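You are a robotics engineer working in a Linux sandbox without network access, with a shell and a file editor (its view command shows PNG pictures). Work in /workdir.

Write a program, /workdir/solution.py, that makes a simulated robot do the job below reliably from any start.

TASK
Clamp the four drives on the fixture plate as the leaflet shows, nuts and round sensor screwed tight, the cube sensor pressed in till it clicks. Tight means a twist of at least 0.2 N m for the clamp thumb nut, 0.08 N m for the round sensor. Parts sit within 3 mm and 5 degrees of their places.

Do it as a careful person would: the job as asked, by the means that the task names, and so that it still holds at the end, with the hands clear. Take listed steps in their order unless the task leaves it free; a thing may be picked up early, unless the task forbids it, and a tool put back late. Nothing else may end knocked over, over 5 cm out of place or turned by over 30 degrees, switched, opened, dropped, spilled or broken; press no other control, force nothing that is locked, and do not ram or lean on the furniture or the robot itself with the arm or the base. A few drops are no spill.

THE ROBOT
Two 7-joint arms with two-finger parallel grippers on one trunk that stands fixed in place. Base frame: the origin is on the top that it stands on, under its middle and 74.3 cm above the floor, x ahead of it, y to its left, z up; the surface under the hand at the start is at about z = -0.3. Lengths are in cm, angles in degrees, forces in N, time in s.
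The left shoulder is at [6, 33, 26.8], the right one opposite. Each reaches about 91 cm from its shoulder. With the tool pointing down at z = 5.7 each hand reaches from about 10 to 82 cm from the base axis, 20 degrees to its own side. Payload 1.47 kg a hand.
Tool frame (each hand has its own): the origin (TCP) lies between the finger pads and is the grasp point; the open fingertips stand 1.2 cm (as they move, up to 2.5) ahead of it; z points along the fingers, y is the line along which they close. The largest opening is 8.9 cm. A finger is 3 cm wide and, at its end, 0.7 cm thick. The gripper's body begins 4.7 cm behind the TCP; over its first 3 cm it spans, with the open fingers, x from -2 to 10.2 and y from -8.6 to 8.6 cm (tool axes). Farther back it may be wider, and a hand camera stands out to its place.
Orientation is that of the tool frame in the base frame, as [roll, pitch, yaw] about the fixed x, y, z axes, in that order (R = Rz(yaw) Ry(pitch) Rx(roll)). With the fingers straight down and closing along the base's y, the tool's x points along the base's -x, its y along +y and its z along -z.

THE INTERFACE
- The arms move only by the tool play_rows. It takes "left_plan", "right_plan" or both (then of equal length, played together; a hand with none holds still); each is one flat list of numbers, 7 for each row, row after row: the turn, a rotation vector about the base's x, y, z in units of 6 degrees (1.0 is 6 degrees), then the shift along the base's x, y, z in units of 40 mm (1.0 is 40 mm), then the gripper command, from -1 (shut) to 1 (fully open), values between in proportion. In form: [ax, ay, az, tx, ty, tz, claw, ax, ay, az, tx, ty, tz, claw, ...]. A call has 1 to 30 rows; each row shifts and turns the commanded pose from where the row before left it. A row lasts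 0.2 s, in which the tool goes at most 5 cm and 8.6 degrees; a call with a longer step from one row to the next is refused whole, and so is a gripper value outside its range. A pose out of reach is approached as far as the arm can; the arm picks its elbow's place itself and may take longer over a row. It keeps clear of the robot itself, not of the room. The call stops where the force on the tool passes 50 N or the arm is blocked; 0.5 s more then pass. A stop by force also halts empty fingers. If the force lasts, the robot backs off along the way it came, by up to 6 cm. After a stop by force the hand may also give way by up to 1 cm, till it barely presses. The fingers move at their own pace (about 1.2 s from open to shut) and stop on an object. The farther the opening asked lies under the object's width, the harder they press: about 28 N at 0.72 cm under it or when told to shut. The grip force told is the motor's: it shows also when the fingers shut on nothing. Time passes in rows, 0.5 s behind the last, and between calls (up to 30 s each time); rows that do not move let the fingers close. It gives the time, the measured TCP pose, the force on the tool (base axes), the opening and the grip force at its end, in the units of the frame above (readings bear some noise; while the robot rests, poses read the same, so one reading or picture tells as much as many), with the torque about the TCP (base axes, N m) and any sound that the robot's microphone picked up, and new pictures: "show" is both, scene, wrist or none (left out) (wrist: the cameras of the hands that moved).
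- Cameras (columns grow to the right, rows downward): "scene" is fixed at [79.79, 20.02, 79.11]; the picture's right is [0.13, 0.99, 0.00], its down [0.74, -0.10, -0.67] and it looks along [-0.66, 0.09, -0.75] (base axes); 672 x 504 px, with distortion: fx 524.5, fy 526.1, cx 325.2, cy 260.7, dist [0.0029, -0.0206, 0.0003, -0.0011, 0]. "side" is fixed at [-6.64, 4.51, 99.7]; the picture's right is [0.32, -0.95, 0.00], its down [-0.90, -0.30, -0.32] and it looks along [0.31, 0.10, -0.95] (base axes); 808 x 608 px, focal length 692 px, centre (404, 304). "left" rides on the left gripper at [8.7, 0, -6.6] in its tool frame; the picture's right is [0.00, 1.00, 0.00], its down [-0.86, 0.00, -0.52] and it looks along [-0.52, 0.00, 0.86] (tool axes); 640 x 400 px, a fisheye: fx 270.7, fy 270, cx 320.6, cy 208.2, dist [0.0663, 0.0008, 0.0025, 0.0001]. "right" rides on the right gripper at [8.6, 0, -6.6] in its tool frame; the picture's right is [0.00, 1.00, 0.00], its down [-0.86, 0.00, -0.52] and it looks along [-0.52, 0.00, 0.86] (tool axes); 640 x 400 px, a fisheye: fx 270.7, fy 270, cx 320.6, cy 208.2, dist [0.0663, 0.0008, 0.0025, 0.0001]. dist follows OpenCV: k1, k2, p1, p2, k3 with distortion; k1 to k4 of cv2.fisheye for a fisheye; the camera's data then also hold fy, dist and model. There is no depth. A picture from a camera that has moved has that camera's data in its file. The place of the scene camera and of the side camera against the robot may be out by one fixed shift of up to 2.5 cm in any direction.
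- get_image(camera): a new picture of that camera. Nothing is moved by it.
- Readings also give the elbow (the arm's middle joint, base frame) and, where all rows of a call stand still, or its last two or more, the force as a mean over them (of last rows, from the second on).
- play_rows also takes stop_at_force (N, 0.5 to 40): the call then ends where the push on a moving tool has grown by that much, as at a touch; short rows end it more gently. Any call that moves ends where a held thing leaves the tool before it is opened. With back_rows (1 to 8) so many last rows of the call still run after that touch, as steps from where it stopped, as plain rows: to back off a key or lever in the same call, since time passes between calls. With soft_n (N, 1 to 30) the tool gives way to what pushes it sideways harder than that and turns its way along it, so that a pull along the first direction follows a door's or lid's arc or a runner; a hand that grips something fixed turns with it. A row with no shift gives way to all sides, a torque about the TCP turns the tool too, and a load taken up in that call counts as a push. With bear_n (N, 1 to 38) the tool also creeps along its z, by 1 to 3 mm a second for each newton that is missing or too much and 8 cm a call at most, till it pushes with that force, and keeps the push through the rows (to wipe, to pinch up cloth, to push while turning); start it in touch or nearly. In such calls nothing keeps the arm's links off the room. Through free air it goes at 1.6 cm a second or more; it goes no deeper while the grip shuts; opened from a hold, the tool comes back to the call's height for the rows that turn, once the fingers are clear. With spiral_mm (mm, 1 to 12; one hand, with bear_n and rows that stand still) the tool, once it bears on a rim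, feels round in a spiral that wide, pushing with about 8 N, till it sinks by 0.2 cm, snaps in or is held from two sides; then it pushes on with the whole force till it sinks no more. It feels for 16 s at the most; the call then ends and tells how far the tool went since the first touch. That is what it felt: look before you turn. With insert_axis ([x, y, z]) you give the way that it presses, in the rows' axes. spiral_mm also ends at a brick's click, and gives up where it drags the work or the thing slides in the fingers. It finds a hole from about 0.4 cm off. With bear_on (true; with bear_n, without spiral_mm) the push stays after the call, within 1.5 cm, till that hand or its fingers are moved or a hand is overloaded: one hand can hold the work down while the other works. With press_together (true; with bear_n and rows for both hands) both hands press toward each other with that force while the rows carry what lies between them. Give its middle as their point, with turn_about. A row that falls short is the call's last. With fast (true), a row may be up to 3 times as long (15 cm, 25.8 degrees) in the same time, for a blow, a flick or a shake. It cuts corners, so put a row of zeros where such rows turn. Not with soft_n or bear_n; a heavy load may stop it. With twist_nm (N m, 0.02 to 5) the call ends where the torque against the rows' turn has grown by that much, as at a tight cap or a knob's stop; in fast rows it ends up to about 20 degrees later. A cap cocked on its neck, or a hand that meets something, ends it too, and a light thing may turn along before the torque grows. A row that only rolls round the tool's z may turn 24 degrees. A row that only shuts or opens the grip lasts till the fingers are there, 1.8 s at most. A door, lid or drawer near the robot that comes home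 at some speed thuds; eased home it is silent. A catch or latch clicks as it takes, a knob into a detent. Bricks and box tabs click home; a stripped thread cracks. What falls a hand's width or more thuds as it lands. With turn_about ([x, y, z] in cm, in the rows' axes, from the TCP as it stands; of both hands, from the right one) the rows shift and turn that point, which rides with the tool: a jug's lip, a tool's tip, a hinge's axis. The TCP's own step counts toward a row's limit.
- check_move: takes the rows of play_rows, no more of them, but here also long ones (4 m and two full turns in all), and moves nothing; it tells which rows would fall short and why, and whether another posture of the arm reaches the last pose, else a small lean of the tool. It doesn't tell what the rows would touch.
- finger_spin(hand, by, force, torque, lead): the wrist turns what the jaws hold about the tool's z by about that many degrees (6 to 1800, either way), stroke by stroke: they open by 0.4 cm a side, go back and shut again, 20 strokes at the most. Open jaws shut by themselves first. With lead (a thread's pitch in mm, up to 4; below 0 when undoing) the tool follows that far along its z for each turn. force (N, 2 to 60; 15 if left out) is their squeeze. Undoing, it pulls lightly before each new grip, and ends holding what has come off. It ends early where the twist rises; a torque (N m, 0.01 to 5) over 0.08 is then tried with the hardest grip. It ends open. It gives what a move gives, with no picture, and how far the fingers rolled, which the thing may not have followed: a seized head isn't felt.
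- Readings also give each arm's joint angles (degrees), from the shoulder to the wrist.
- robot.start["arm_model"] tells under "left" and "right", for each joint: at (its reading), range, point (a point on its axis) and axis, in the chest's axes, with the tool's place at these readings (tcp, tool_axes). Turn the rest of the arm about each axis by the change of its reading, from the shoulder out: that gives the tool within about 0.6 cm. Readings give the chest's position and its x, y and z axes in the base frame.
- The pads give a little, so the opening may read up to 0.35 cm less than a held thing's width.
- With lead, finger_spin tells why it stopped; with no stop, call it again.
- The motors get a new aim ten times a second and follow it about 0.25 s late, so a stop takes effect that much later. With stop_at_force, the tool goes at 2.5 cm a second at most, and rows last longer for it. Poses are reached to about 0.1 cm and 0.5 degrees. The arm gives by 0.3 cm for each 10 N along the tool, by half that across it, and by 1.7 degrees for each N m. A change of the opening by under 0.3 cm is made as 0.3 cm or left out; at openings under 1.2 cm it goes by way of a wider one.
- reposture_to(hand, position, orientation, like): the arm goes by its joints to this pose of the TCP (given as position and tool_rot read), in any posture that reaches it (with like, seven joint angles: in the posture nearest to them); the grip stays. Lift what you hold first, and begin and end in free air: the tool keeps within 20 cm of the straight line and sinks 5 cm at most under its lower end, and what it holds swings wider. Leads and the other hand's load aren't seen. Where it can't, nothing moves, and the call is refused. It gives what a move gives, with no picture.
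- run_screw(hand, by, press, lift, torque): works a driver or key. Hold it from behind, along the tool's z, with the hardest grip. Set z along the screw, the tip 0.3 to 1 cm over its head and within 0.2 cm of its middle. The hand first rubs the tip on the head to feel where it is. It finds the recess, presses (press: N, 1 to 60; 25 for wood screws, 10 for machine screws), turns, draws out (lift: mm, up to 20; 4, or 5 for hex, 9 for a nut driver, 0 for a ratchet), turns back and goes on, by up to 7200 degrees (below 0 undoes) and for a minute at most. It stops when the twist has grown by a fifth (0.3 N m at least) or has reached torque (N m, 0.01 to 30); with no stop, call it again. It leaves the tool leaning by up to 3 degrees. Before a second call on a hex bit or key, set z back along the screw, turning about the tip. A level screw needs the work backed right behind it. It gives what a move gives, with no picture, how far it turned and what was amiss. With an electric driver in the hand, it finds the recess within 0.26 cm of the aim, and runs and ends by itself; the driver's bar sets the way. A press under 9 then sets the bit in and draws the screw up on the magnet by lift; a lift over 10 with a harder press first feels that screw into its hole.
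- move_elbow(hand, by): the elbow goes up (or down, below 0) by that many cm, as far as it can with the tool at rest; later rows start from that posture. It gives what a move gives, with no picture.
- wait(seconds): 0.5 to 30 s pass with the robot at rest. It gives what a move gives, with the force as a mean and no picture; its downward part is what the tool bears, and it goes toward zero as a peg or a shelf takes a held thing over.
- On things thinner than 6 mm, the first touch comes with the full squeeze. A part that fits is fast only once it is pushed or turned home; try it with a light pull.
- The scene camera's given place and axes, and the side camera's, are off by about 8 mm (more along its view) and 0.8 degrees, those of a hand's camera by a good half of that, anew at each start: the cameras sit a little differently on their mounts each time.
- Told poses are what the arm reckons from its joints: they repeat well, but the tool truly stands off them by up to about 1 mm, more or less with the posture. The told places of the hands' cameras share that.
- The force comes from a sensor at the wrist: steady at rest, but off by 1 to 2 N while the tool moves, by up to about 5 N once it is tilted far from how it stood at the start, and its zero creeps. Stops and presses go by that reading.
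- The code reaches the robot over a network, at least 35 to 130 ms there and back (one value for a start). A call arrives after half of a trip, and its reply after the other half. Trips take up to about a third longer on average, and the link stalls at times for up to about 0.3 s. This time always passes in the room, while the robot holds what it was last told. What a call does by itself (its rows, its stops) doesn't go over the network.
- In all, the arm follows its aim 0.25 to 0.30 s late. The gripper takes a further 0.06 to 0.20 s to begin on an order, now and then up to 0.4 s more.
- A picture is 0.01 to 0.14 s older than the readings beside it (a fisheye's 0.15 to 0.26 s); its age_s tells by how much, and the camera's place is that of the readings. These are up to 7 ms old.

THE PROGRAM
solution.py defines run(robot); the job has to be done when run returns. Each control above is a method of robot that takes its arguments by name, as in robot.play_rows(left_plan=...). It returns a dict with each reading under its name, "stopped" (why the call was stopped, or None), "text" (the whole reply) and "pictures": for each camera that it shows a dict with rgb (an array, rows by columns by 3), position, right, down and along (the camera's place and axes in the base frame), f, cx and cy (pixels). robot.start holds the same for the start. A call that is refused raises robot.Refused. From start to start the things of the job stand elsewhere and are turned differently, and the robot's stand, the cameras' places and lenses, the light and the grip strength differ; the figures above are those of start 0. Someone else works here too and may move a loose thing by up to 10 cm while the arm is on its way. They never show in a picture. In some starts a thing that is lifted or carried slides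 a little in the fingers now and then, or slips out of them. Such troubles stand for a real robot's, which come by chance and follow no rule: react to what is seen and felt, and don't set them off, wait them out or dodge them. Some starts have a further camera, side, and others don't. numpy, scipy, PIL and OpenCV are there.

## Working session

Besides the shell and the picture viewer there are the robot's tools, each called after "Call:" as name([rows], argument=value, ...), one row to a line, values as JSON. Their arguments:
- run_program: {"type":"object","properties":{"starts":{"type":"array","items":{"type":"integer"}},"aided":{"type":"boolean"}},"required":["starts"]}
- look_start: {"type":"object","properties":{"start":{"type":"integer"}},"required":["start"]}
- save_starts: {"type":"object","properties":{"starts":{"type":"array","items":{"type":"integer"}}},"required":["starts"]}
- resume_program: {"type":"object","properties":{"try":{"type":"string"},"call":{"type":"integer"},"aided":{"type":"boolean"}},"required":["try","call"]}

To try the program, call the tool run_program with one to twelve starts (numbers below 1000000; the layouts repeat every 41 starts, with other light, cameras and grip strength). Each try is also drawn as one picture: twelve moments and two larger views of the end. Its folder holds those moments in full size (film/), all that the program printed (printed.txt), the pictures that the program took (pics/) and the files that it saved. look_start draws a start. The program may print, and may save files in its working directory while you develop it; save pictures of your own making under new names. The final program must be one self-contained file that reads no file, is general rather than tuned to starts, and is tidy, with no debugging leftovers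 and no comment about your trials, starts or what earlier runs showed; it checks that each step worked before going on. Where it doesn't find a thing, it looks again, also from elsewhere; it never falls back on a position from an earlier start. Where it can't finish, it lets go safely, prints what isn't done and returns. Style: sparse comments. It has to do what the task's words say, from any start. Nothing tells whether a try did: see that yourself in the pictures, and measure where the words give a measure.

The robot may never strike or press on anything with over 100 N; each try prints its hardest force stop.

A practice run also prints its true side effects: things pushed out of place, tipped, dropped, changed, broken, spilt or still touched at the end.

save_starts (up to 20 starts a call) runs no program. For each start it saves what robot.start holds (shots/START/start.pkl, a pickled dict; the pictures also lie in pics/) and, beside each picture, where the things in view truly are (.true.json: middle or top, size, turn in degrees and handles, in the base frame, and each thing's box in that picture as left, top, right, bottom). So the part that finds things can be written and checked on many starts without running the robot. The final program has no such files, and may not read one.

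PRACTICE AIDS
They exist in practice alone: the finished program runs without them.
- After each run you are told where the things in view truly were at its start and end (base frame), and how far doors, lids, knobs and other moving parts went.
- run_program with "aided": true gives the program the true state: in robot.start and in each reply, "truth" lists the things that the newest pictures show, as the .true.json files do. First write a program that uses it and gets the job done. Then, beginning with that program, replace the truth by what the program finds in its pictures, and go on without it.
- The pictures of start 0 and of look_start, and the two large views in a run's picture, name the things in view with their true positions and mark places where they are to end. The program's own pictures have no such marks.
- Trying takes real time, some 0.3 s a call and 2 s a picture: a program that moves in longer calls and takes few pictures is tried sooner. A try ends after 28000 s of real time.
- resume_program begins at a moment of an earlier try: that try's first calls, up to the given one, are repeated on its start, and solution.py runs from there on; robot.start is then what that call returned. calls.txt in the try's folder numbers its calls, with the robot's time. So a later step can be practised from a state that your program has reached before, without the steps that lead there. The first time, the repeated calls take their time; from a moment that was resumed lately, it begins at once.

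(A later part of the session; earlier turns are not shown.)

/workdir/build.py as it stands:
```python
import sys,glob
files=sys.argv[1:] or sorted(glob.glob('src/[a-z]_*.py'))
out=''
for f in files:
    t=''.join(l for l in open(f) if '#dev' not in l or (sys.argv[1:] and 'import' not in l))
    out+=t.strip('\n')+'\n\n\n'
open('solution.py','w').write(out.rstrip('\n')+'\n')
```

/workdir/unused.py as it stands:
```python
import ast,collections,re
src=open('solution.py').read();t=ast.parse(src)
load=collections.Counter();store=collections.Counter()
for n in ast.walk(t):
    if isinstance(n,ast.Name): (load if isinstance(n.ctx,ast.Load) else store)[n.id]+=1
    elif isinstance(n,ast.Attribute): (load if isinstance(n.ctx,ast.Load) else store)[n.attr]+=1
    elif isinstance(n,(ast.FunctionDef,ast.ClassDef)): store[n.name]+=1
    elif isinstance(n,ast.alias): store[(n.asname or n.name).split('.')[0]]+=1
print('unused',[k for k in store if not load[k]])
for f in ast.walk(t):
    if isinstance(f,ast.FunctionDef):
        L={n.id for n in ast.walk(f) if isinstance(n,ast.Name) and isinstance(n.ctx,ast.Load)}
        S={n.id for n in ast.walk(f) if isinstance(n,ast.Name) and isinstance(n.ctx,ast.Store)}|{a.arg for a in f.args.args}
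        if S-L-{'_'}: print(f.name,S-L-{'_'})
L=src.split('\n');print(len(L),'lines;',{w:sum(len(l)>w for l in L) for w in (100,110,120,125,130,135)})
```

```bash
cd /workdir && cat dev_log.py | head -150
```

```text
import time as _time, pickle as _pickle, traceback as _tb
_call = Hand.call
DEV={'n':0,'data':[],'log':open('log.txt','w'),'t0':_time.time(),'truth':[]}
np.set_printoptions(linewidth=200,suppress=True,precision=2)
def log(*a):
    print(*a,file=DEV['log'],flush=True)
def _logged(self, control, **a):
    try: r=_call(self, control, **a)
    except Refusal as e:
        log('   REFUSED',control,e,np.round(a.get('like',0)),np.round(a.get('position',0),1)); raise
    DEV['n']+=1
    if control not in('get_image',):
        L=self.readings;h=self.name
        known=('time_s','chest','left_','right_')
        extra=[l for l in r['text'].split('\n') if not l.startswith(known) and 'joints allow' not in l]
        o={k:v for k,v in a.items() if not k.endswith('plan') and k not in('position','orientation','like','hand','seconds')}
        n=len(a.get(h+'_plan',[]))//7
        if control=='check_move':
            if 'fall short' in r['text']: log('   CHECK',extra)
        elif control!='wait' or extra or DEV.get('all'):
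            log(f"   #{DEV['n']} {L['time_s']} {h[0]} {control[:6]}{n or ''} {o or ''} p{L[h+'_position']} r{L[h+'_tool_rot']} F{L[h+'_wrist_force']} T{L[h+'_wrist_torque']} w{L[h+'_gripper_width']}/{L[h+'_gripper_force']}".replace(', ',',').replace("'",''),
              ('q'+str(np.round(L[h+'_joint angles']).astype(int).tolist()).replace(' ','')+' d%.0f'%np.abs(self.joints-a.get('like',self.joints)).max()) if control in('reposture_to','finger_spin') else '',' | '.join(extra))
    else:
        c=a['camera'];DEV['truth']=r.get('truth') or []
        DEV['data'].append(dict(n=DEV['n'],tag=DEV.get('tag'),hand=self.name,camera=c,pic={k:v for k,v in r['pictures'][c].items() if k!='rgb'},tool=self.pose,opening=self.opening,
             q={k.name:k.joints for k in (self,self.other)},truth=r.get('truth'),load=self.load and self.load.name,held=self.held,mount=self.mount,gains=self.gains,level=self.world.level,
             parts={p.name:(p.kind,None if p.pose is None else p.pose.copy()) for p in self.world.parts}))
    return r
Hand.call=_logged
def dump():
    _pickle.dump(DEV['data'],open('views.pkl','wb'))
    if 'job' in DEV:
        J=DEV['job'];W=J.world
        _pickle.dump(DEV.get('states',[]),open('states.pkl','wb'))
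def snapshot(tag):
    J=DEV['job'];W=J.world
    DEV.setdefault('states',[]).append(dict(n=DEV['n'],tag=tag,level=W.level,maps=(W.leaflets,W.bench,W.clutter,W.bare),parts=[(p.kind,p.name,p.pose,p.last_seen) for p in W.parts],
        hands=[(h.name,h.mount,h.gains,h.aim,h.asked) for h in J.hands],steps=[(s.part in J.scout.built,s.fastened) for s in J.steps]))
def off(part,T):
    c=[t for t in DEV['truth'] if TRUE_KINDS.get(t['name'])==part.kind]
    if T is None or not c: return '-'
    m=apply(T,part.shape.centre);t=min(c,key=lambda t:norm(m-t['centre']))
    return 'off%s yaw%.1f tilt%.1f/%s'%(m-t['centre']+(part.kind=='board')*.8*Z,wrap(yaw_of(T)-t['yaw'],180),tilt_of(T),t['tilt'])
def patch(owner,name,after,before=None):
    f=owner[name] if isinstance(owner,dict) else getattr(owner,name)
    def g(*a,**k):
        t=_time.process_time()
        if before: before(*a,**k)
        r=f(*a,**k);DEV['dt']=_time.process_time()-t
        try: after(r,*a,**k)
        except Exception: log(_tb.format_exc())
        return r
    owner.__setitem__(name,g) if isinstance(owner,dict) else setattr(owner,name,g)
def _surveyed(r,self):
    DEV['truth']=[t for d in DEV['data'] for t in d['truth'] or []]
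    log('SURVEY level %.2f cpu %.0f'%(self.world.level,DEV['dt']))
    for p in self.world.parts: log('  s',p.name,None if p.pose is None else p.centre,off(p,p.pose))
patch(Scout,'survey',_surveyed)
patch(Scout,'fit',lambda f,self,part,views,T,aside,up=.08:log('  fit v%d'%(len(DEV['data'])-1),part.name,len(views),aside,'e%.2f p%.2f s%.2f n%.0f'%(f.edges,f.paint,f.score,f.evidence),'moved',apply(f.pose,part.shape.centre)-apply(T,part.shape.centre),off(part,f.pose)))
def _sl(r,self,hand,view):
    c,w,slid=self.note;T=view.tool@hand.held
    log('  load v%d'%(len(DEV['data'])-1),'close e%.2f n%.0f wide e%.2f'%(c.edges,c.evidence,w.edges),'SLID' if slid else '','by',apply(hand.held,hand.load.shape.centre)-apply(DEV['held'],hand.load.shape.centre),'%.1f'%gap(hand.held,DEV['held'])[1],off(hand.load,T))
patch(Scout,'sight_load',_sl,lambda self,hand,view:DEV.update(held=hand.held))
patch(Scout,'locate',lambda r,self,part,*a:log('LOCATED',part.name,part.centre,off(part,part.pose)),lambda self,part,*a:log('LOCATE',part.name))
patch(Census,'find',lambda r,self,part,*a:log('  find',part.name,r,self.note[:2],self.note[2] and 's%.2f'%self.note[2].score,'%.0fs'%DEV['dt']))
def _plan(r,hands,part,seats,sweep,ahead=True):
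    if ahead: log('PLAN',part.name,'sweep',sweep,r and (r[0].name,'cost %.1f'%r[1].cost,'open %.2f'%r[1].opening,'seat' if any(r[2] is s for s in seats) else 'bench',r[2][:3,3]),'%.0fs'%DEV['dt'])
patch(globals(),'plan',_plan)
def _do(self,step):
    DEV['tag']=step.part.name;log('STEP',step.part.name,'call',DEV['n'],'t',self.hands[0].readings['time_s']);snapshot(step.part.name);dump()
patch(Job,'do',lambda r,self,step:log('DONE',step.part.name,DEV.get('misfit')),_do)
patch(Step,'sits',lambda r,self,*a:DEV.update(misfit=np.array(self.misfit())))
patch(Job,'offer',lambda r,self,hand,T,entry:log('  offered',(hand.pose-T)[:3,3]),lambda self,hand,T,entry:log('  offer',T[:3,3]))
patch(Job,'__init__',lambda r,self,robot:DEV.update(job=self))
patch(Trouble,'__init__',lambda r,self,*a:isinstance(self,Refusal) or log('TROUBLE',*a))
_run=run
def run(robot):
    try: _run(robot)
    except Exception as e: log(_tb.format_exc());print('CRASH',repr(e)[:100])
    finally: log('END t',DEV['job'].hands[0].readings['time_s'],'real %.0f'%(_time.time()-DEV['t0']),'MB',__import__('resource').getrusage(0).ru_maxrss//1024);dump()
```

```bash
cd /workdir && cat src/g_motion.py
```

```text
from f_world import *  #dev


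# ---------------------------------------------------------------- moving the arms

PARKED = np.array([-80.0, 12, 0, 70, 0, 105, 0])
TUCKED = np.array([-40.0, 0, 100, 0, 100])
TRANSIT_FLOOR = 8.0


class Trouble(Exception):
    """A step did not go as planned."""


class NoWay(Trouble):
    """An arm cannot get to a pose."""


class Refusal(NoWay):
    """The robot does not take a call."""


class Hand:
    """One arm with its gripper and camera."""

    def __init__(self, robot, name, readings, world):
        self.robot, self.name, self.readings, self.world = robot, name, readings, world
        self.arm = Arm(robot.start["arm_model"][name], np.array(robot.start["chest position"]))
        self.other = None
        self.aim, self.asked = self.pose, FULL_OPENING
        self.mount, self.gains = np.eye(4), np.ones(3)
        self.load = self.held = self.load_width = self.sag = self.tare = None
        self.heard, self.shunned, self.rng = "", [], np.random.default_rng(0)

    def read(self, key):
        return np.array(self.readings[f"{self.name}_{key}"], float)

    @property
    def pose(self):
        return pose(self.read("position"), Rotation.from_euler("xyz", self.read("tool_rot"), degrees=True).as_matrix())

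    @property
    def joints(self):
        return self.read("joint angles")

    @property
    def opening(self):
        return float(self.read("gripper_width"))

    @property
    def weight(self):
        return -self.read("wrist_force")[2]

    def call(self, control, **arguments):
        try:
            reply = getattr(self.robot, control)(**arguments)
        except self.robot.Refused as refusal:
            raise Refusal(f"{control} was refused ({refusal})") from refusal
        self.readings.update(reply)
        self.heard += "".join(line for line in reply["text"].splitlines() if line.startswith("heard"))
        return reply

    def check_load(self):
        if self.load and self.opening < self.load_width - 0.3:
            part, self.load = self.load, None
            part.last_seen = apply(self.pose @ self.held, part.shape.centre)
            raise Trouble(f"the {part.name} slipped out of the fingers")

    def unload(self, T):
        """Notes that the load now rests in a pose."""
        part, self.load = self.load, None
        part.lay(T)
        return part

    def row(self, T, count=1):
        degrees = Rotation.from_matrix(T[:3, :3] @ self.aim[:3, :3].T).as_rotvec(degrees=True)
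        claw = np.clip(2 * self.asked / FULL_OPENING - 1, -1, 1)
        return np.r_[degrees / 6 / count, (T - self.aim)[:3, 3] / 4 / count, claw].tolist()

    def can_reach(self, T):
        return "fall short" not in self.call("check_move", **{f"{self.name}_plan": self.row(T)})["text"]

    def play(self, T, count, **options):
        """Moves the commanded pose to T in so many rows; tells whether the move ran to its end."""
        start, way, row = self.aim, (T - self.aim)[:3, 3], self.row(T, count)
        for first in range(0, count, 30):
            reply = self.call("play_rows", **{f"{self.name}_plan": row * min(30, count - first)}, **options)
            if "out of reach" in reply["text"] and not reply["stopped"] and differ(self.pose, T, 0.25, 3):
                self.aim = self.pose
                raise NoWay(f"the {self.name} arm does not reach {T[:3, 3].round()}")
            if reply["stopped"]:
                share = np.clip((self.pose - start)[:3, 3] @ way / (way @ way + 1e-9), -0.2, 1)
                reached = pose(start[:3, 3] + share * way, blend(start, T, share)[:3, :3])
                self.aim = reached if gap(reached, self.pose)[0] < 0.3 else self.pose
                break
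        else:
            self.aim = T
        self.check_load()
        if not self.load and "left the tool" in (reply["stopped"] or ""):
            return self.play(T, count, **options)
        return self.aim is T

    def line(self, T, speed=15.0, **options):
        distance, angle = gap(self.aim, T)
        return self.play(T, int(max(angle / 8, distance / (0.2 * speed))) + 1, **options)

    def feel(self, T, force=5.0, speed=2.5):
        """Goes straight toward a pose and stops at a touch; tells whether it got there."""
        return self.line(T, speed, stop_at_force=force)

    def grip(self, opening):
        self.asked = min(opening, FULL_OPENING)
        self.play(self.aim, 1)

    def rest(self):
        self.call("wait", seconds=0.5)
        self.check_load()
        return self.read("wrist_force")

    def look(self):
        self.rest()
        return View(self.call("get_image", camera=self.name)["pictures"][self.name], self)

    def look_askance(self):
        """A view after a roll of the wrist, where there is room for that."""
        for roll in (-65, 65) if self.joints[6] > 0 else (65, -65):
            q = self.joints + roll * np.eye(7)[6]
            if self.arm.slack(q).min() > 2 and self.clearance(q[None], True)[0] > 1.2 and self.go_to(q):
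                return [self.look()]
        return []

    def clearance(self, Q, in_transit=False):
        """The least room round the arm in each posture; in transit the hand and its load count in full."""
        C, r, link = self.arm.spheres(Q)
        if in_transit:
            extra = beads((0, -self.opening / 2, 0), (0, self.opening / 2, 0), 2.5, 2)
            if self.load is not None:
                shape = self.load.shape
                P = apply(self.held, shell(shape.centre - shape.half, shape.centre + shape.half, 3.0))
                extra = np.r_[extra, np.c_[P, np.full(len(P), 0.5)]]
            R, p = self.arm.frames(Q)
            C = np.concatenate([C, extra[:, :3] @ R[7].transpose(0, 2, 1) + p[7][:, None]], 1)
            r, link = np.r_[r, extra[:, 3]], np.r_[link, np.full(len(extra), 8)]

        def between(links, centres, radii):
            mine = np.isin(link, links)
            return (norm(C[:, mine, None] - centres[:, None]) - r[mine, None] - radii).min((1, 2))

        def own(links):
            return C[:, np.isin(link, links)], r[np.isin(link, links)]

        out = (link >= 2) & ((link < 7) | in_transit)
        P = C[:, out]
        floor = self.world.level + TRANSIT_FLOOR * in_transit
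        room = np.min([self.world.distance(P), P[..., 2] - floor, self.world.robot_distance(P),
                       *(norm(P - bump) - 12 for bump in self.world.bumps)], 0)
        if in_transit and self.load:
            # A load stays over the bench.
            room[:, -1] = np.minimum(room[:, -1], on_map(self.world.inland, P[:, -1]))
        far, far_radii, _ = self.other.arm.spheres(self.other.joints if in_transit else PARKED)
        return np.min([(room - r[out]).min(1), between(range(2, 9), far, far_radii) - 3.5,
                       between((4, 5), *own((0, 1))) - 0.2,
                       between((7, 8), *own((0, 1))) + 2.2, between((7, 8), *own((2, 3)))], 0)

    def strain(self, Q):
        """How poor each posture is; infinite where it cannot be used."""
        room, slack = self.clearance(Q), self.arm.slack(Q)
        cost = (2 * np.maximum(0, 4.5 - room) ** 2 + (np.maximum(0, 1 - slack / 25) ** 2).sum(1) * 8
                + (Q[:, 2] / 70) ** 2 + (Q[:, 4] / 90) ** 2 + 10 * np.maximum(0, 1 - np.abs(Q[:, 5]) / 25) ** 2
                + np.maximum(0, (55 - Q[:, 3]) / 8) ** 2 + 8 * (np.abs(Q[:, 4]) > 100))
        return np.where((room > 1.2) & (slack.min(1) > 3), cost, np.inf)

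    def postures(self, poses):
        """Postures at the first pose from which straight moves lead through the others, and their strain."""
        first = self.arm.solve(poses[0])
        if len(first):
            strain = self.strain(first)
            first = first[np.argsort(strain)[:min(30, np.isfinite(strain).sum())]]
        if not len(first):
            return first, np.zeros(0)
        Q, passed, reached = first, [first], np.ones(len(first), bool)
        for A, B in zip(poses, poses[1:]):
            distance, angle = gap(A, B)
            count = int(max(distance / 5, angle / 15)) + 1
            for i in range(count):
                Q, ok = self.arm.follow(Q, blend(A, B, (i + 1) / count))
                reached &= ok
                passed.append(Q)
        strain = np.where(reached, self.strain(np.concatenate(passed)).reshape(len(passed), -1).max(0), np.inf)
        strain += 5 * sum(norm((T - poses[0])[:2, 3]) < 1.5 and gap(T, poses[0])[1] < 14 for T in self.shunned)
        return first[np.isfinite(strain)], strain[np.isfinite(strain)]

    def lowest(self):
        """The pose straight below at which the arm runs out of room."""
        T, Q = self.aim, self.joints[None]
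        while T[2, 3] > self.world.level:
            Q, reached = self.arm.follow(Q, shift(z=-1) @ T)
            if not reached[0] or self.clearance(Q)[0] < 0.5:
                break
            T = shift(z=-1) @ T
        return T

    def route(self, goal):
        """Postures through which the joints can go straight to a goal, or None."""
        start = self.joints
        need = min(1.5, self.clearance(np.array([start, goal]), True).min() - 0.3)

        def free(a, b):
            return self.clearance(np.linspace(a, b, int(np.abs(a - b).max() / 3) + 3), True).min() > need

        if free(start, goal):
            return [goal]
        along, tuck, scatter = self.rng.uniform(0, 1, (3, 1500, 1))
        vias = start + along * (goal - start)
        vias[:, 1:6] += np.maximum(1.5 * tuck - 0.5, 0) * (TUCKED - vias[:, 1:6])
        vias += self.rng.normal(0, 1, vias.shape) * (3 + 50 * scatter ** 2)
        vias = vias[(self.arm.slack(vias).min(1) > 8) & (self.clearance(vias, True) > 3.5)]
        tips, weight = self.arm.frames(vias)[1][7], 5 if self.load else 1
        detours = sum(norm(vias - q) + weight * norm(tips - self.arm.forward(q)[:3, 3]) for q in (start, goal))
        vias = vias[np.argsort(detours)]
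        trees = [[start]], [[goal]]
        for via in np.r_[vias[:40], vias[40::3]]:
            links = []
            for tree in trees:
                nearest = tree[:1] + sorted(tree[1:], key=lambda path: norm(path[-1] - via) + 20 * len(path))[:2]
                link = [path + [via] for path in itertools.islice((p for p in nearest if free(p[-1], via)), 1)]
                tree += link
                links += link
            if len(links) == 2:
                return links[0][1:] + links[1][-2::-1]
        return None

    def reposture(self, q):
        """Goes to a posture, in legs short enough for the tool to keep near a straight line."""
        def in_halves():
            return np.abs(self.joints - q).max() > 8 and self.reposture((self.joints + q) / 2) and self.reposture(q)

        path = self.arm.frames(np.linspace(self.joints, q, 15))[1][7]
        bow = norm(path - np.linspace(path[0], path[-1], 15)).max()
        if bow > 16 or path[:, 2].min() < path[[0, -1], 2].min() - 3.5:
            return in_halves()
        start = self.joints
        try:
            if "force" in (self.swing(q)["stopped"] or ""):
                if self.pose[2, 3] > self.world.level + 25:
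                    self.world.bumps.append(self.pose[:3, 3])
                self.swing(start)
                raise NoWay(f"the {self.name} arm met something on its way")
        except Refusal:
            return in_halves()
        return gap(self.arm.forward(q), self.pose)[0] < 0.4 and np.abs(self.joints - q).max() < 15

    def swing(self, q):
        T = self.arm.forward(q)
        angles = Rotation.from_matrix(T[:3, :3]).as_euler("xyz", degrees=True)
        reply = self.call("reposture_to", hand=self.name, position=T[:3, 3].tolist(), orientation=angles.tolist(),
                          like=q.tolist())
        self.aim = T if gap(T, self.pose)[0] < 0.4 else self.pose
        self.check_load()
        return reply

    def go_to(self, goal):
        """Goes to a posture; where the arm settles in another on the way, it goes on from there."""
        for _ in range(3):
            route = self.route(goal)
            if not route or all(self.reposture(q) for q in route):
                return bool(route)
        return False

    def travel(self, poses):
        """Goes through free air to the first pose, in a posture that suits the straight moves through the others."""
        self.other.park()
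        Q, strain = self.postures(poses)
        for _ in range(5):
            if not len(Q):
                break
            best = Q[np.argmin(strain + np.abs(Q - self.joints).max(1) / 60)]
            if self.go_to(best) and all(map(self.can_reach, poses[1:2])):
                return
            unlike = np.abs(Q - best).max(1) > 15
            Q, strain = Q[unlike], strain[unlike]
        self.shunned += [poses[0]] * 4
        raise NoWay(f"the {self.name} arm finds no way to {poses[0][:3, 3].round()}")

    def park(self):
        """Swings the arm out to its own side, clear of the work."""
        goal = np.r_[PARKED[:6], np.clip(self.joints[6], -100, 100)]
        if np.abs(self.joints - goal).max() > 15 and not self.go_to(goal):
            raise NoWay(f"the {self.name} arm cannot leave the work")
```

```bash
cd /workdir && python3 build.py && python3 unused.py && grep -n "truth\|#dev\|open(\|pickle\|log(" solution.py | head; head -30 solution.py
```

```text
unused ['run', '__init__', '_']
sight_load {'self'}
offer {'self'}
screw {'self'}
press {'self'}
2369 lines; {100: 199, 110: 88, 120: 0, 125: 0, 130: 0, 135: 0}
479:    r, g, b = np.moveaxis(np.log(rgb + 8), -1, 0)
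692:            self.paint = np.exp(np.average(np.log(shares), weights=np.sqrt(area)))
727:    r, g, b = np.log(pixels + 8).T
1421:            r, g, b = np.log(view.lookup(view.image, view.project(apply(T, pin[0]))) + 8)
"""Builds the drive fixture: round sensor, combs, drives, sleeves, bar, nuts, cube sensor.

Lengths are in cm. A pose is a 4 x 4 matrix in the base frame unless it says otherwise.
"""
import contextlib
import copy
import functools
import itertools

import cv2
import numpy as np
from scipy import ndimage
from scipy.spatial.transform import Rotation

X, Y, Z = np.eye(3)
SIDES = (Z, X, -X, Y, -Y, -Z)
HANDS = ("left", "right")


# ---------------------------------------------------------------- geometry

def unit(v):
    v = np.asarray(v, float)
    return v / (np.linalg.norm(v, axis=-1, keepdims=True) + 1e-12)


def norm(v):
    return np.linalg.norm(v, axis=-1)
```

Call:
run_program(starts=[122,123,124,125,126,127,128,129,130,131,132,133], aided=false)

```text
start 122: the program ran to its end; ended at 1279 s after 576 calls; force stops 0; side effects: none; picture: runs/041_start122/film.png
truly, at the start (base frame, cm): fixture plate middle [30.4, 15.7, 5.0], turned 94.0 degrees; comb block middle [50.1, 22.0, 0.8], turned 79.0 degrees; comb block middle [45.0, -3.7, 0.8], turned -88.0 degrees; red test drive middle [32.4, 31.0, 3.4], turned -93.0 degrees; yellow test drive middle [32.6, 36.2, 3.4], turned -93.0 degrees; blue test drive middle [32.3, 28.4, 3.4], turned -93.0 degrees; green test drive middle [32.5, 33.6, 3.4], turned -93.0 degrees; spacer sleeve middle [31.3, 1.1, 3.6], turned -72.0 degrees; spacer sleeve middle [33.0, -4.2, 3.6], turned -72.0 degrees; clamp bar middle [42.3, 13.3, 0.2], turned -99.0 degrees; clamp thumb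 nut middle [18.9, -8.0, 0.9], turned -95.0 degrees; clamp thumb nut middle [39.6, -9.0, 0.3], turned -139.0 degrees; round sensor middle [44.9, 30.8, 0.2], turned 37.0 degrees; cube sensor middle [17.0, 20.2, 0.1], turned -125.0 degrees; drive fixture leaflet middle [63.0, 10.4, 12.6], turned -92.0 degrees; peg board middle [26.3, -3.5, 0.4], turned -72.0 degrees
truly, at the end (base frame, cm): fixture plate middle [30.3, 15.8, 5.0], turned 94.0 degrees; comb block middle [35.2, 16.2, 2.1], turned 94.0 degrees; comb block middle [25.4, 15.4, 2.1], turned -85.0 degrees; red test drive middle [30.7, 12.0, 4.9], turned 94.0 degrees; yellow test drive middle [30.5, 14.6, 4.9], turned 94.0 degrees; blue test drive middle [30.1, 17.1, 4.9], turned 94.0 degrees; green test drive middle [29.9, 19.7, 4.9], turned 94.0 degrees; spacer sleeve middle [30.9, 8.6, 4.8], turned -90.0 degrees; spacer sleeve middle [29.8, 23.0, 4.8], turned -80.0 degrees; clamp bar middle [30.4, 15.8, 9.3], turned -85.0 degrees; clamp thumb nut middle [30.9, 8.6, 10.6], turned -138.0 degrees; clamp thumb nut middle [29.8, 22.9, 10.6], turned -141.0 degrees; round sensor middle [34.9, 23.5, 3.3], turned 101.0 degrees; cube sensor middle [30.4, 15.8, 10.8], turned -85.0 degrees
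The fixture is built.

start 123: the program ran to its end; ended at 1410 s after 609 calls; force stops 0; side effects: none; picture: runs/041_start123/film.png
truly, at the start (base frame, cm): fixture plate middle [14.3, 13.6, 5.1], turned -83.0 degrees; comb block middle [40.9, 31.6, 1.0], turned -66.0 degrees; comb block middle [37.2, 11.9, 1.0], turned 130.0 degrees; red test drive middle [24.6, 34.4, 3.6], turned -82.0 degrees; yellow test drive middle [23.9, 39.5, 3.6], turned -82.0 degrees; blue test drive middle [24.9, 31.8, 3.6], turned -82.0 degrees; green test drive middle [24.2, 37.0, 3.6], turned -82.0 degrees; spacer sleeve middle [37.0, 3.1, 3.8], turned -85.0 degrees; spacer sleeve middle [37.6, -2.4, 3.8], turned -85.0 degrees; clamp bar middle [35.3, 27.1, 0.4], turned -85.0 degrees; clamp thumb nut middle [17.2, -0.3, 0.5], turned 52.0 degrees; clamp thumb nut middle [37.0, -7.1, 0.5], turned 153.0 degrees; round sensor middle [29.1, 25.9, 0.4], turned 59.0 degrees; cube sensor middle [47.5, -3.0, 0.3], turned -179.0 degrees; peg board middle [31.1, -0.2, 0.6], turned -85.0 degrees; drive fixture leaflet middle [58.8, 21.3, 12.8], turned -84.0 degrees
truly, at the end (base frame, cm): fixture plate middle [14.5, 13.6, 5.1], turned -84.0 degrees; comb block middle [19.3, 14.2, 2.3], turned 96.0 degrees; comb block middle [9.6, 13.2, 2.3], turned -84.0 degrees; red test drive middle [14.0, 17.6, 5.1], turned -84.0 degrees; yellow test drive middle [14.2, 15.0, 5.1], turned -84.0 degrees; blue test drive middle [14.5, 12.4, 5.1], turned -84.0 degrees; green test drive middle [14.8, 9.8, 5.1], turned -84.0 degrees; spacer sleeve middle [13.7, 20.8, 5.0], turned -108.0 degrees; spacer sleeve middle [15.1, 6.5, 5.0], turned -85.0 degrees; clamp bar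 middle [14.4, 13.6, 9.5], turned 96.0 degrees; clamp thumb nut middle [13.7, 20.8, 10.8], turned 33.0 degrees; clamp thumb nut middle [15.2, 6.5, 10.8], turned 154.0 degrees; round sensor middle [10.0, 5.8, 3.5], turned -84.0 degrees; cube sensor middle [14.4, 13.6, 10.9], turned -84.0 degrees
Trying again: the yellow drive slipped out of the fingers.
Trying again: the clamp bar slipped out of the fingers.
The fixture is built.

start 124: the program ran to its end; ended at 1310 s after 587 calls; force stops 0; side effects: none; picture: runs/041_start124/film.png
truly, at the start (base frame, cm): fixture plate middle [22.4, 10.1, 5.5], turned -28.0 degrees; comb block middle [49.6, 24.7, 1.4], turned -80.0 degrees; comb block middle [47.0, -5.6, 1.4], turned 75.0 degrees; red test drive middle [30.0, 25.9, 4.0], turned -99.0 degrees; yellow test drive middle [30.8, 31.0, 4.0], turned -99.0 degrees; blue test drive middle [29.6, 23.3, 4.0], turned -99.0 degrees; green test drive middle [30.4, 28.5, 4.0], turned -99.0 degrees; spacer sleeve middle [37.9, -5.5, 4.1], turned -95.0 degrees; spacer sleeve middle [37.4, -11.1, 4.1], turned -95.0 degrees; clamp bar middle [41.9, 7.8, 0.7], turned -95.0 degrees; clamp thumb nut middle [35.9, -15.9, 0.8], turned -107.0 degrees; clamp thumb nut middle [15.5, -16.3, 0.8], turned 89.0 degrees; round sensor middle [36.3, 10.2, 0.7], turned 171.0 degrees; cube sensor middle [42.6, -16.2, 0.7], turned -84.0 degrees; drive fixture leaflet middle [61.5, 0.3, 13.1], turned -95.0 degrees; peg board middle [31.5, -7.7, 1.0], turned -95.0 degrees
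truly, at the end (base frame, cm): fixture plate middle [22.3, 10.3, 5.5], turned -27.0 degrees; comb block middle [20.1, 6.0, 2.7], turned -28.0 degrees; comb block middle [24.6, 14.6, 2.7], turned 153.0 degrees; red test drive middle [18.9, 12.2, 5.5], turned -28.0 degrees; yellow test drive middle [21.2, 11.0, 5.5], turned -28.0 degrees; blue test drive middle [23.5, 9.7, 5.5], turned -28.0 degrees; green test drive middle [25.9, 8.5, 5.5], turned -28.0 degrees; spacer sleeve middle [16.0, 13.7, 5.3], turned -121.0 degrees; spacer sleeve middle [28.7, 7.0, 5.3], turned -81.0 degrees; clamp bar middle [22.3, 10.3, 9.8], turned -28.0 degrees; clamp thumb nut middle [15.9, 13.6, 11.1], turned -74.0 degrees; clamp thumb nut middle [28.7, 7.0, 11.1], turned 80.0 degrees; round sensor middle [26.5, 2.3, 3.8], turned -98.0 degrees; cube sensor middle [22.3, 10.3, 11.3], turned 152.0 degrees
The fixture is built.

start 125: the program ran to its end; ended at 2147 s after 1084 calls; force stops 0; side effects: none; picture: runs/041_start125/film.png
truly, at the start (base frame, cm): fixture plate middle [29.4, 23.4, 5.2], turned -89.0 degrees; comb block middle [46.2, 29.8, 1.1], turned 94.0 degrees; comb block middle [47.1, 16.6, 1.1], turned 91.0 degrees; red test drive middle [29.8, 39.6, 3.7], turned -94.0 degrees; yellow test drive middle [30.2, 44.8, 3.7], turned -94.0 degrees; blue test drive middle [29.6, 37.0, 3.7], turned -94.0 degrees; green test drive middle [30.0, 42.2, 3.7], turned -94.0 degrees; spacer sleeve middle [30.6, 10.0, 3.9], turned -86.0 degrees; spacer sleeve middle [31.0, 4.4, 3.9], turned -86.0 degrees; clamp bar middle [40.4, 30.1, 0.4], turned -84.0 degrees; clamp thumb nut middle [16.3, 21.4, 0.6], turned -146.0 degrees; clamp thumb nut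 middle [39.0, 1.5, 0.6], turned 80.0 degrees; round sensor middle [37.9, 9.1, 0.5], turned 113.0 degrees; cube sensor middle [27.0, 10.0, 1.0], turned 19.0 degrees; drive fixture leaflet middle [60.7, 21.7, 12.9], turned -93.0 degrees; memory strip middle [32.4, -6.8, 1.8], turned 1.0 degrees
truly, at the end (base frame, cm): fixture plate middle [29.4, 23.4, 5.2], turned -89.0 degrees; comb block middle [24.6, 23.2, 2.4], turned -89.0 degrees; comb block middle [34.3, 23.4, 2.4], turned 91.0 degrees; red test drive middle [29.4, 27.2, 5.2], turned -89.0 degrees; yellow test drive middle [29.5, 24.5, 5.2], turned -89.0 degrees; blue test drive middle [29.5, 21.9, 5.2], turned -89.0 degrees; green test drive middle [29.5, 19.4, 5.2], turned -89.0 degrees; spacer sleeve middle [29.3, 30.5, 5.1], turned 102.0 degrees; spacer sleeve middle [29.6, 16.1, 5.1], turned -97.0 degrees; clamp bar middle [29.5, 23.3, 9.6], turned -89.0 degrees; clamp thumb nut middle [29.2, 30.5, 10.9], turned 166.0 degrees; clamp thumb nut middle [29.6, 16.2, 10.9], turned 46.0 degrees; round sensor middle [24.4, 15.8, 3.6], turned -89.0 degrees; cube sensor middle [29.5, 23.3, 11.0], turned -89.0 degrees
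Trying again: the first sleeve slipped out of the fingers.
Trying again: no hand can get at the first sleeve.
Trying again: the first sleeve is no longer where it was.
Trying again: the first sleeve is not to be seen.
Trying again: the first sleeve is not to be seen.
Trying again: the first sleeve is no longer where it was.
Trying again: the first sleeve is not to be seen.
Trying again: the first sleeve is not to be seen.
Trying again: the first sleeve is not to be seen.
The fixture is built.

start 126: the program ran to its end; ended at 1342 s after 621 calls; force stops 0; side effects: none; picture: runs/041_start126/film.png
truly, at the start (base frame, cm): fixture plate middle [29.5, 17.2, 4.9], turned -97.0 degrees; comb block middle [41.4, 32.8, 0.7], turned 148.0 degrees; comb block middle [48.9, 19.1, 0.7], turned -111.0 degrees; red test drive middle [24.7, 34.1, 3.3], turned -87.0 degrees; yellow test drive middle [24.4, 39.3, 3.3], turned -87.0 degrees; blue test drive middle [24.9, 31.5, 3.3], turned -87.0 degrees; green test drive middle [24.6, 36.7, 3.3], turned -87.0 degrees; spacer sleeve middle [36.4, 1.3, 3.5], turned -97.0 degrees; spacer sleeve middle [35.7, -4.3, 3.5], turned -97.0 degrees; clamp bar middle [41.2, 13.8, 0.1], turned -109.0 degrees; clamp thumb nut middle [18.1, 19.6, 0.2], turned -178.0 degrees; clamp thumb nut middle [27.5, -7.2, 0.2], turned -154.0 degrees; round sensor middle [16.5, -0.3, 0.1], turned 121.0 degrees; cube sensor middle [24.1, 2.3, 0.6], turned 8.0 degrees; drive fixture leaflet middle [61.7, 13.4, 12.5], turned -97.0 degrees; peg board middle [29.9, -0.8, 0.3], turned -97.0 degrees
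truly, at the end (base frame, cm): fixture plate middle [29.4, 17.3, 4.9], turned -98.0 degrees; comb block middle [24.6, 18.0, 2.0], turned -98.0 degrees; comb block middle [34.2, 16.6, 2.0], turned 82.0 degrees; red test drive middle [30.0, 21.1, 4.8], turned -99.0 degrees; yellow test drive middle [29.5, 18.6, 4.8], turned -99.0 degrees; blue test drive middle [29.3, 15.9, 4.8], turned -99.0 degrees; green test drive middle [28.9, 13.4, 4.8], turned -99.0 degrees; spacer sleeve middle [30.4, 24.4, 4.7], turned -99.0 degrees; spacer sleeve middle [28.4, 10.1, 4.7], turned -103.0 degrees; clamp bar middle [29.3, 17.4, 9.2], turned -98.0 degrees; clamp thumb nut middle [28.3, 10.2, 10.5], turned 163.0 degrees; clamp thumb nut middle [30.4, 24.4, 10.5], turned 127.0 degrees; round sensor middle [23.2, 10.7, 3.2], turned -177.0 degrees; cube sensor middle [29.3, 17.4, 10.7], turned 82.0 degrees
Trying again: the red drive slipped out of the fingers.
Trying again: the cube sensor slipped out of the fingers.
The fixture is built.

start 127: the program ran to its end; ended at 1294 s after 584 calls; force stops 0; side effects: none; picture: runs/041_start127/film.png
truly, at the start (base frame, cm): fixture plate middle [31.9, 10.5, 4.9], turned -96.0 degrees; comb block middle [50.4, 5.9, 0.8], turned -103.0 degrees; comb block middle [46.6, -11.8, 0.8], turned 82.0 degrees; red test drive middle [32.2, 27.9, 3.4], turned -101.0 degrees; yellow test drive middle [33.1, 33.1, 3.4], turned -101.0 degrees; blue test drive middle [31.7, 25.4, 3.4], turned -101.0 degrees; green test drive middle [32.6, 30.5, 3.4], turned -101.0 degrees; spacer sleeve middle [39.1, -5.4, 3.6], turned -93.0 degrees; spacer sleeve middle [38.8, -11.0, 3.6], turned -93.0 degrees; clamp bar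 middle [45.0, 7.6, 0.2], turned -102.0 degrees; clamp thumb nut middle [45.7, 25.2, 0.3], turned -123.0 degrees; clamp thumb nut middle [13.1, 4.8, 0.3], turned -94.0 degrees; round sensor middle [49.1, 19.6, 0.2], turned -14.0 degrees; cube sensor middle [14.1, 12.2, 0.1], turned -19.0 degrees; drive fixture leaflet middle [64.1, 6.9, 12.6], turned -96.0 degrees; peg board middle [32.8, -7.9, 0.4], turned -93.0 degrees
truly, at the end (base frame, cm): fixture plate middle [31.9, 10.6, 4.9], turned -97.0 degrees; comb block middle [27.1, 11.2, 2.1], turned -97.0 degrees; comb block middle [36.8, 9.9, 2.1], turned 83.0 degrees; red test drive middle [32.4, 14.4, 4.9], turned -97.0 degrees; yellow test drive middle [32.1, 11.9, 4.9], turned -98.0 degrees; blue test drive middle [31.8, 9.3, 4.9], turned -98.0 degrees; green test drive middle [31.4, 6.7, 4.9], turned -98.0 degrees; spacer sleeve middle [32.8, 17.8, 4.8], turned -105.0 degrees; spacer sleeve middle [31.0, 3.5, 4.8], turned -92.0 degrees; clamp bar middle [32.0, 10.7, 9.3], turned -97.0 degrees; clamp thumb nut middle [31.0, 3.5, 10.6], turned -158.0 degrees; clamp thumb nut middle [32.8, 17.7, 10.6], turned -115.0 degrees; round sensor middle [25.8, 3.9, 3.3], turned 50.0 degrees; cube sensor middle [32.0, 10.7, 10.7], turned 173.0 degrees
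Trying again: the first sleeve is no longer where it was.
The fixture is built.

start 128: the program ran to its end; ended at 1295 s after 555 calls; force stops 0; side effects: none; picture: runs/041_start128/film.png
truly, at the start (base frame, cm): fixture plate middle [28.1, 16.5, 5.6], turned -90.0 degrees; comb block middle [43.0, 36.1, 1.5], turned -159.0 degrees; comb block middle [42.0, 20.0, 1.5], turned -81.0 degrees; red test drive middle [26.6, 32.8, 4.1], turned -98.0 degrees; yellow test drive middle [27.3, 37.9, 4.1], turned -98.0 degrees; blue test drive middle [26.2, 30.2, 4.1], turned -98.0 degrees; green test drive middle [26.9, 35.3, 4.1], turned -98.0 degrees; spacer sleeve middle [38.6, 2.4, 4.2], turned -87.0 degrees; spacer sleeve middle [38.8, -3.2, 4.2], turned -87.0 degrees; clamp bar middle [10.4, 16.5, 0.8], turned -48.0 degrees; clamp thumb nut middle [43.1, -12.9, 0.9], turned 138.0 degrees; clamp thumb nut middle [16.4, 5.7, 0.9], turned 173.0 degrees; round sensor middle [19.2, -0.6, 0.8], turned 82.0 degrees; cube sensor middle [32.6, -9.5, 0.8], turned 66.0 degrees; drive fixture leaflet middle [60.5, 16.5, 13.3], turned -90.0 degrees; peg board middle [32.5, -0.7, 1.1], turned -87.0 degrees
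truly, at the end (base frame, cm): fixture plate middle [28.0, 16.5, 5.6], turned -90.0 degrees; comb block middle [23.1, 16.5, 2.8], turned -90.0 degrees; comb block middle [32.9, 16.4, 2.8], turned 90.0 degrees; red test drive middle [28.0, 20.3, 5.6], turned -90.0 degrees; yellow test drive middle [28.0, 17.7, 5.6], turned -90.0 degrees; blue test drive middle [28.0, 15.2, 5.6], turned -90.0 degrees; green test drive middle [28.0, 12.6, 5.6], turned -90.0 degrees; spacer sleeve middle [28.0, 23.7, 5.4], turned -94.0 degrees; spacer sleeve middle [28.0, 9.2, 5.4], turned -97.0 degrees; clamp bar middle [27.9, 16.5, 9.9], turned -90.0 degrees; clamp thumb nut middle [28.0, 9.3, 11.2], turned 150.0 degrees; clamp thumb nut middle [28.0, 23.7, 11.2], turned 168.0 degrees; round sensor middle [22.8, 9.1, 4.0], turned -43.0 degrees; cube sensor middle [27.9, 16.5, 11.4], turned -180.0 degrees
Trying again: the first sleeve is no longer where it was.
The fixture is built.

start 129: the program ran to its end; ended at 1411 s after 659 calls; force stops 0; side effects: none; picture: runs/041_start129/film.png
truly, at the start (base frame, cm): fixture plate middle [23.4, 46.2, 5.2], turned -177.0 degrees; comb block middle [38.4, 64.2, 1.1], turned 79.0 degrees; comb block middle [44.7, 46.1, 1.1], turned -90.0 degrees; red test drive middle [18.5, 63.3, 3.7], turned -129.0 degrees; yellow test drive middle [21.8, 67.4, 3.7], turned -129.0 degrees; blue test drive middle [16.9, 61.3, 3.7], turned -129.0 degrees; green test drive middle [20.2, 65.3, 3.7], turned -129.0 degrees; spacer sleeve middle [43.0, 32.6, 3.9], turned -97.0 degrees; spacer sleeve middle [42.3, 27.0, 3.9], turned -97.0 degrees; clamp bar middle [38.5, 48.1, 0.4], turned -98.0 degrees; clamp thumb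 nut middle [22.8, 31.3, 0.6], turned -82.0 degrees; clamp thumb nut middle [22.7, 23.6, 0.6], turned -43.0 degrees; round sensor middle [35.9, 29.6, 1.1], turned -82.0 degrees; cube sensor middle [35.1, 21.9, 0.4], turned -126.0 degrees; memory strip middle [29.3, 10.2, 1.8], turned -3.0 degrees; memory strip middle [29.4, 12.6, 1.8], turned -3.0 degrees
truly, at the end (base frame, cm): fixture plate middle [23.2, 46.2, 5.2], turned -176.0 degrees; comb block middle [23.5, 41.4, 2.4], turned 4.0 degrees; comb block middle [22.8, 51.1, 2.4], turned -176.0 degrees; red test drive middle [27.0, 46.5, 5.2], turned -176.0 degrees; yellow test drive middle [24.4, 46.3, 5.2], turned -176.0 degrees; blue test drive middle [21.8, 46.2, 5.2], turned -176.0 degrees; green test drive middle [19.2, 46.0, 5.2], turned -176.0 degrees; spacer sleeve middle [30.4, 46.7, 5.1], turned -93.0 degrees; spacer sleeve middle [16.0, 45.8, 5.1], turned -154.0 degrees; clamp bar middle [23.3, 46.3, 9.5], turned -176.0 degrees; clamp thumb nut middle [30.4, 46.6, 10.9], turned -94.0 degrees; clamp thumb nut middle [16.0, 45.7, 10.9], turned -44.0 degrees; round sensor middle [15.5, 50.9, 3.6], turned 134.0 degrees; cube sensor middle [23.3, 46.3, 11.0], turned 94.0 degrees; drive holder middle [19.3, 64.3, 0.8], turned -129.0 degrees
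Trying again: the round sensor is no longer where it was.
Trying again: the right arm cannot leave the work.
The fixture is built.

start 130: the program ran to its end; ended at 1248 s after 570 calls; force stops 0; side effects: none; picture: runs/041_start130/film.png
truly, at the start (base frame, cm): fixture plate middle [20.6, 53.3, 5.1], turned -160.0 degrees; comb block middle [38.0, 74.3, 1.0], turned -71.0 degrees; comb block middle [42.5, 57.6, 1.0], turned -106.0 degrees; red test drive middle [18.2, 70.4, 3.6], turned -70.0 degrees; yellow test drive middle [16.5, 75.3, 3.6], turned -70.0 degrees; blue test drive middle [19.1, 68.0, 3.6], turned -70.0 degrees; green test drive middle [17.3, 72.9, 3.6], turned -70.0 degrees; spacer sleeve middle [40.5, 37.0, 3.8], turned -92.0 degrees; spacer sleeve middle [40.4, 31.4, 3.8], turned -92.0 degrees; clamp bar middle [36.1, 58.6, 0.4], turned -86.0 degrees; clamp thumb nut middle [29.9, 38.8, 1.1], turned 177.0 degrees; clamp thumb nut middle [28.6, 30.5, 1.1], turned 75.0 degrees; round sensor middle [23.1, 32.7, 0.4], turned 139.0 degrees; cube sensor middle [35.4, 47.0, 0.3], turned -83.0 degrees; burn-in card leaflet middle [62.5, 5.0, 12.8], turned -86.0 degrees; burn-in card middle [32.7, 2.9, 1.2], turned -86.0 degrees
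truly, at the end (base frame, cm): fixture plate middle [20.5, 53.2, 5.1], turned -159.0 degrees; comb block middle [22.3, 48.6, 2.3], turned 21.0 degrees; comb block middle [18.8, 57.7, 2.3], turned -159.0 degrees; red test drive middle [24.2, 54.5, 5.1], turned -159.0 degrees; yellow test drive middle [21.7, 53.7, 5.1], turned -159.0 degrees; blue test drive middle [19.4, 52.7, 5.1], turned -159.0 degrees; green test drive middle [16.9, 51.7, 5.1], turned -159.0 degrees; spacer sleeve middle [27.3, 55.8, 5.0], turned -96.0 degrees; spacer sleeve middle [13.8, 50.6, 5.0], turned -129.0 degrees; clamp bar middle [20.6, 53.2, 9.5], turned -159.0 degrees; clamp thumb nut middle [13.8, 50.6, 10.8], turned 163.0 degrees; clamp thumb nut middle [27.3, 55.8, 10.8], turned 81.0 degrees; round sensor middle [11.8, 55.4, 3.5], turned -160.0 degrees; cube sensor middle [20.6, 53.2, 10.9], turned 111.0 degrees; drive holder middle [17.8, 71.6, 0.7], turned -70.0 degrees
The fixture is built.

start 131: the program ran to its end; ended at 1504 s after 676 calls; force stops 0; side effects: none; picture: runs/041_start131/film.png
truly, at the start (base frame, cm): fixture plate middle [23.0, 15.9, 5.4], turned 158.0 degrees; comb block middle [37.5, 7.0, 1.3], turned 69.0 degrees; comb block middle [45.8, 14.3, 1.3], turned 82.0 degrees; red test drive middle [27.2, 31.2, 3.9], turned -96.0 degrees; yellow test drive middle [27.7, 36.4, 3.9], turned -96.0 degrees; blue test drive middle [26.9, 28.7, 3.9], turned -96.0 degrees; green test drive middle [27.4, 33.8, 3.9], turned -96.0 degrees; spacer sleeve middle [35.2, -4.2, 4.0], turned -92.0 degrees; spacer sleeve middle [35.0, -9.8, 4.0], turned -92.0 degrees; clamp bar middle [40.4, 24.0, 0.6], turned 88.0 degrees; clamp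 thumb nut middle [8.4, 4.4, 0.7], turned -99.0 degrees; clamp thumb nut middle [22.9, -5.3, 1.3], turned -116.0 degrees; round sensor middle [44.0, 2.5, 0.6], turned 76.0 degrees; cube sensor middle [28.1, 1.8, 0.6], turned 63.0 degrees; drive fixture leaflet middle [58.4, 10.6, 13.1], turned -95.0 degrees; peg board middle [28.9, -6.8, 0.9], turned -92.0 degrees
truly, at the end (base frame, cm): fixture plate middle [23.1, 16.0, 5.4], turned 158.0 degrees; comb block middle [21.2, 11.4, 2.6], turned -22.0 degrees; comb block middle [25.0, 20.4, 2.6], turned 158.0 degrees; red test drive middle [26.7, 14.4, 5.4], turned 157.0 degrees; yellow test drive middle [24.3, 15.4, 5.4], turned 158.0 degrees; blue test drive middle [21.9, 16.3, 5.4], turned 158.0 degrees; green test drive middle [19.5, 17.3, 5.4], turned 158.0 degrees; spacer sleeve middle [29.7, 13.3, 5.2], turned -86.0 degrees; spacer sleeve middle [16.4, 18.7, 5.2], turned -83.0 degrees; clamp bar middle [23.1, 16.0, 9.7], turned 158.0 degrees; clamp thumb nut middle [16.5, 18.7, 11.0], turned -116.0 degrees; clamp thumb nut middle [29.8, 13.3, 11.0], turned -140.0 degrees; round sensor middle [18.2, 23.6, 3.8], turned 177.0 degrees; cube sensor middle [23.1, 16.0, 11.2], turned -112.0 degrees
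Trying again: the first thumb nut is no longer where it was.
The fixture is built.

start 132: the program ran to its end; ended at 1306 s after 617 calls; force stops 0; side effects: none; picture: runs/041_start132/film.png
truly, at the start (base frame, cm): fixture plate middle [28.4, 16.5, 5.3], turned -97.0 degrees; comb block middle [48.2, 18.4, 1.2], turned -101.0 degrees; comb block middle [45.4, 4.2, 1.2], turned -87.0 degrees; red test drive middle [31.7, 31.6, 3.8], turned -100.0 degrees; yellow test drive middle [32.6, 36.8, 3.8], turned -100.0 degrees; blue test drive middle [31.3, 29.1, 3.8], turned -100.0 degrees; green test drive middle [32.1, 34.2, 3.8], turned -100.0 degrees; spacer sleeve middle [33.0, -1.4, 4.0], turned -93.0 degrees; spacer sleeve middle [32.7, -7.0, 4.0], turned -93.0 degrees; clamp bar middle [40.0, 15.1, 0.6], turned -97.0 degrees; clamp thumb nut middle [46.6, -13.8, 0.7], turned 176.0 degrees; clamp thumb nut middle [14.0, 15.2, 0.7], turned -46.0 degrees; round sensor middle [42.7, 32.7, 0.6], turned 172.0 degrees; cube sensor middle [39.7, -2.1, 0.5], turned -128.0 degrees; drive fixture leaflet middle [60.6, 12.8, 13.0], turned -97.0 degrees; drive holder middle [31.9, 32.9, 0.9], turned -100.0 degrees
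truly, at the end (base frame, cm): fixture plate middle [28.1, 16.6, 5.3], turned -97.0 degrees; comb block middle [32.9, 15.9, 2.5], turned 83.0 degrees; comb block middle [23.2, 17.2, 2.5], turned -97.0 degrees; red test drive middle [28.6, 20.4, 5.3], turned -98.0 degrees; yellow test drive middle [28.2, 17.9, 5.3], turned -98.0 degrees; blue test drive middle [27.9, 15.3, 5.3], turned -98.0 degrees; green test drive middle [27.5, 12.8, 5.3], turned -98.0 degrees; spacer sleeve middle [29.0, 23.7, 5.2], turned -97.0 degrees; spacer sleeve middle [27.2, 9.4, 5.2], turned -102.0 degrees; clamp bar middle [28.1, 16.5, 9.7], turned -98.0 degrees; clamp thumb nut middle [27.2, 9.4, 11.0], turned 179.0 degrees; clamp thumb nut middle [29.0, 23.7, 11.0], turned -67.0 degrees; round sensor middle [22.0, 9.9, 3.7], turned 89.0 degrees; cube sensor middle [28.1, 16.5, 11.1], turned 82.0 degrees
The fixture is built.

start 133: the program ran to its end; ended at 1414 s after 619 calls; force stops 0; side effects: none; picture: runs/041_start133/film.png
truly, at the start (base frame, cm): fixture plate middle [29.3, 11.4, 5.5], turned -92.0 degrees; comb block middle [41.6, 26.9, 1.4], turned -158.0 degrees; comb block middle [46.6, 1.0, 1.4], turned -74.0 degrees; red test drive middle [28.4, 27.7, 4.0], turned -88.0 degrees; yellow test drive middle [28.2, 32.9, 4.0], turned -88.0 degrees; blue test drive middle [28.5, 25.1, 4.0], turned -88.0 degrees; green test drive middle [28.3, 30.3, 4.0], turned -88.0 degrees; spacer sleeve middle [37.2, -3.8, 4.2], turned -92.0 degrees; spacer sleeve middle [37.0, -9.4, 4.2], turned -92.0 degrees; clamp bar middle [40.1, 9.4, 0.7], turned -92.0 degrees; clamp thumb nut middle [12.5, -2.5, 0.9], turned 111.0 degrees; clamp thumb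 nut middle [47.1, -9.6, 0.9], turned -26.0 degrees; round sensor middle [18.2, -16.6, 0.7], turned 119.0 degrees; cube sensor middle [25.7, -5.7, 1.3], turned -1.0 degrees; drive fixture leaflet middle [61.6, 10.0, 13.2], turned -92.0 degrees; peg board middle [30.9, -6.4, 1.0], turned -92.0 degrees
truly, at the end (base frame, cm): fixture plate middle [29.1, 11.6, 5.5], turned -93.0 degrees; comb block middle [24.3, 11.9, 2.7], turned -94.0 degrees; comb block middle [34.1, 11.3, 2.7], turned 86.0 degrees; red test drive middle [29.4, 15.5, 5.5], turned -94.0 degrees; yellow test drive middle [29.3, 12.9, 5.5], turned -94.0 degrees; blue test drive middle [29.1, 10.4, 5.5], turned -94.0 degrees; green test drive middle [29.0, 7.7, 5.5], turned -93.0 degrees; spacer sleeve middle [29.5, 18.8, 5.4], turned -96.0 degrees; spacer sleeve middle [28.7, 4.4, 5.4], turned -89.0 degrees; clamp bar middle [29.2, 11.7, 9.8], turned -94.0 degrees; clamp thumb nut middle [29.6, 18.8, 11.2], turned 104.0 degrees; clamp thumb nut middle [28.7, 4.4, 11.2], turned -41.0 degrees; round sensor middle [23.5, 4.5, 3.9], turned 108.0 degrees; cube sensor middle [29.2, 11.7, 11.3], turned 86.0 degrees
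Trying again: the first comb is no longer where it was.
The fixture is built.
```

```bash
cd /workdir && cp solution.py solution_041_clean.py && ls runs/041_start125 runs/041_start125/pics | head -30; ls runs/041_start125/pics | wc -l; sed -n 1,5p runs/041_start125/calls.txt | cut -c1-200
```

```text
runs/041_start125:
calls.txt
film
film.png
pics
printed.txt
solution.py

runs/041_start125/pics:
000_left.json
000_left.png
000_right.json
000_right.png
000_scene.json
000_scene.png
000_side.json
000_side.png
004_right.json
004_right.png
008_right.json
008_right.png
011_right.json
011_right.png
016_right.json
016_right.png
020_right.json
020_right.png
025_right.json
025_right.png
033_left.json
464
1 1.8 s reposture_to
2 3.4 s reposture_to
3 4.5 s wait
4 4.6 s get_image
5 6.6 s reposture_to
```

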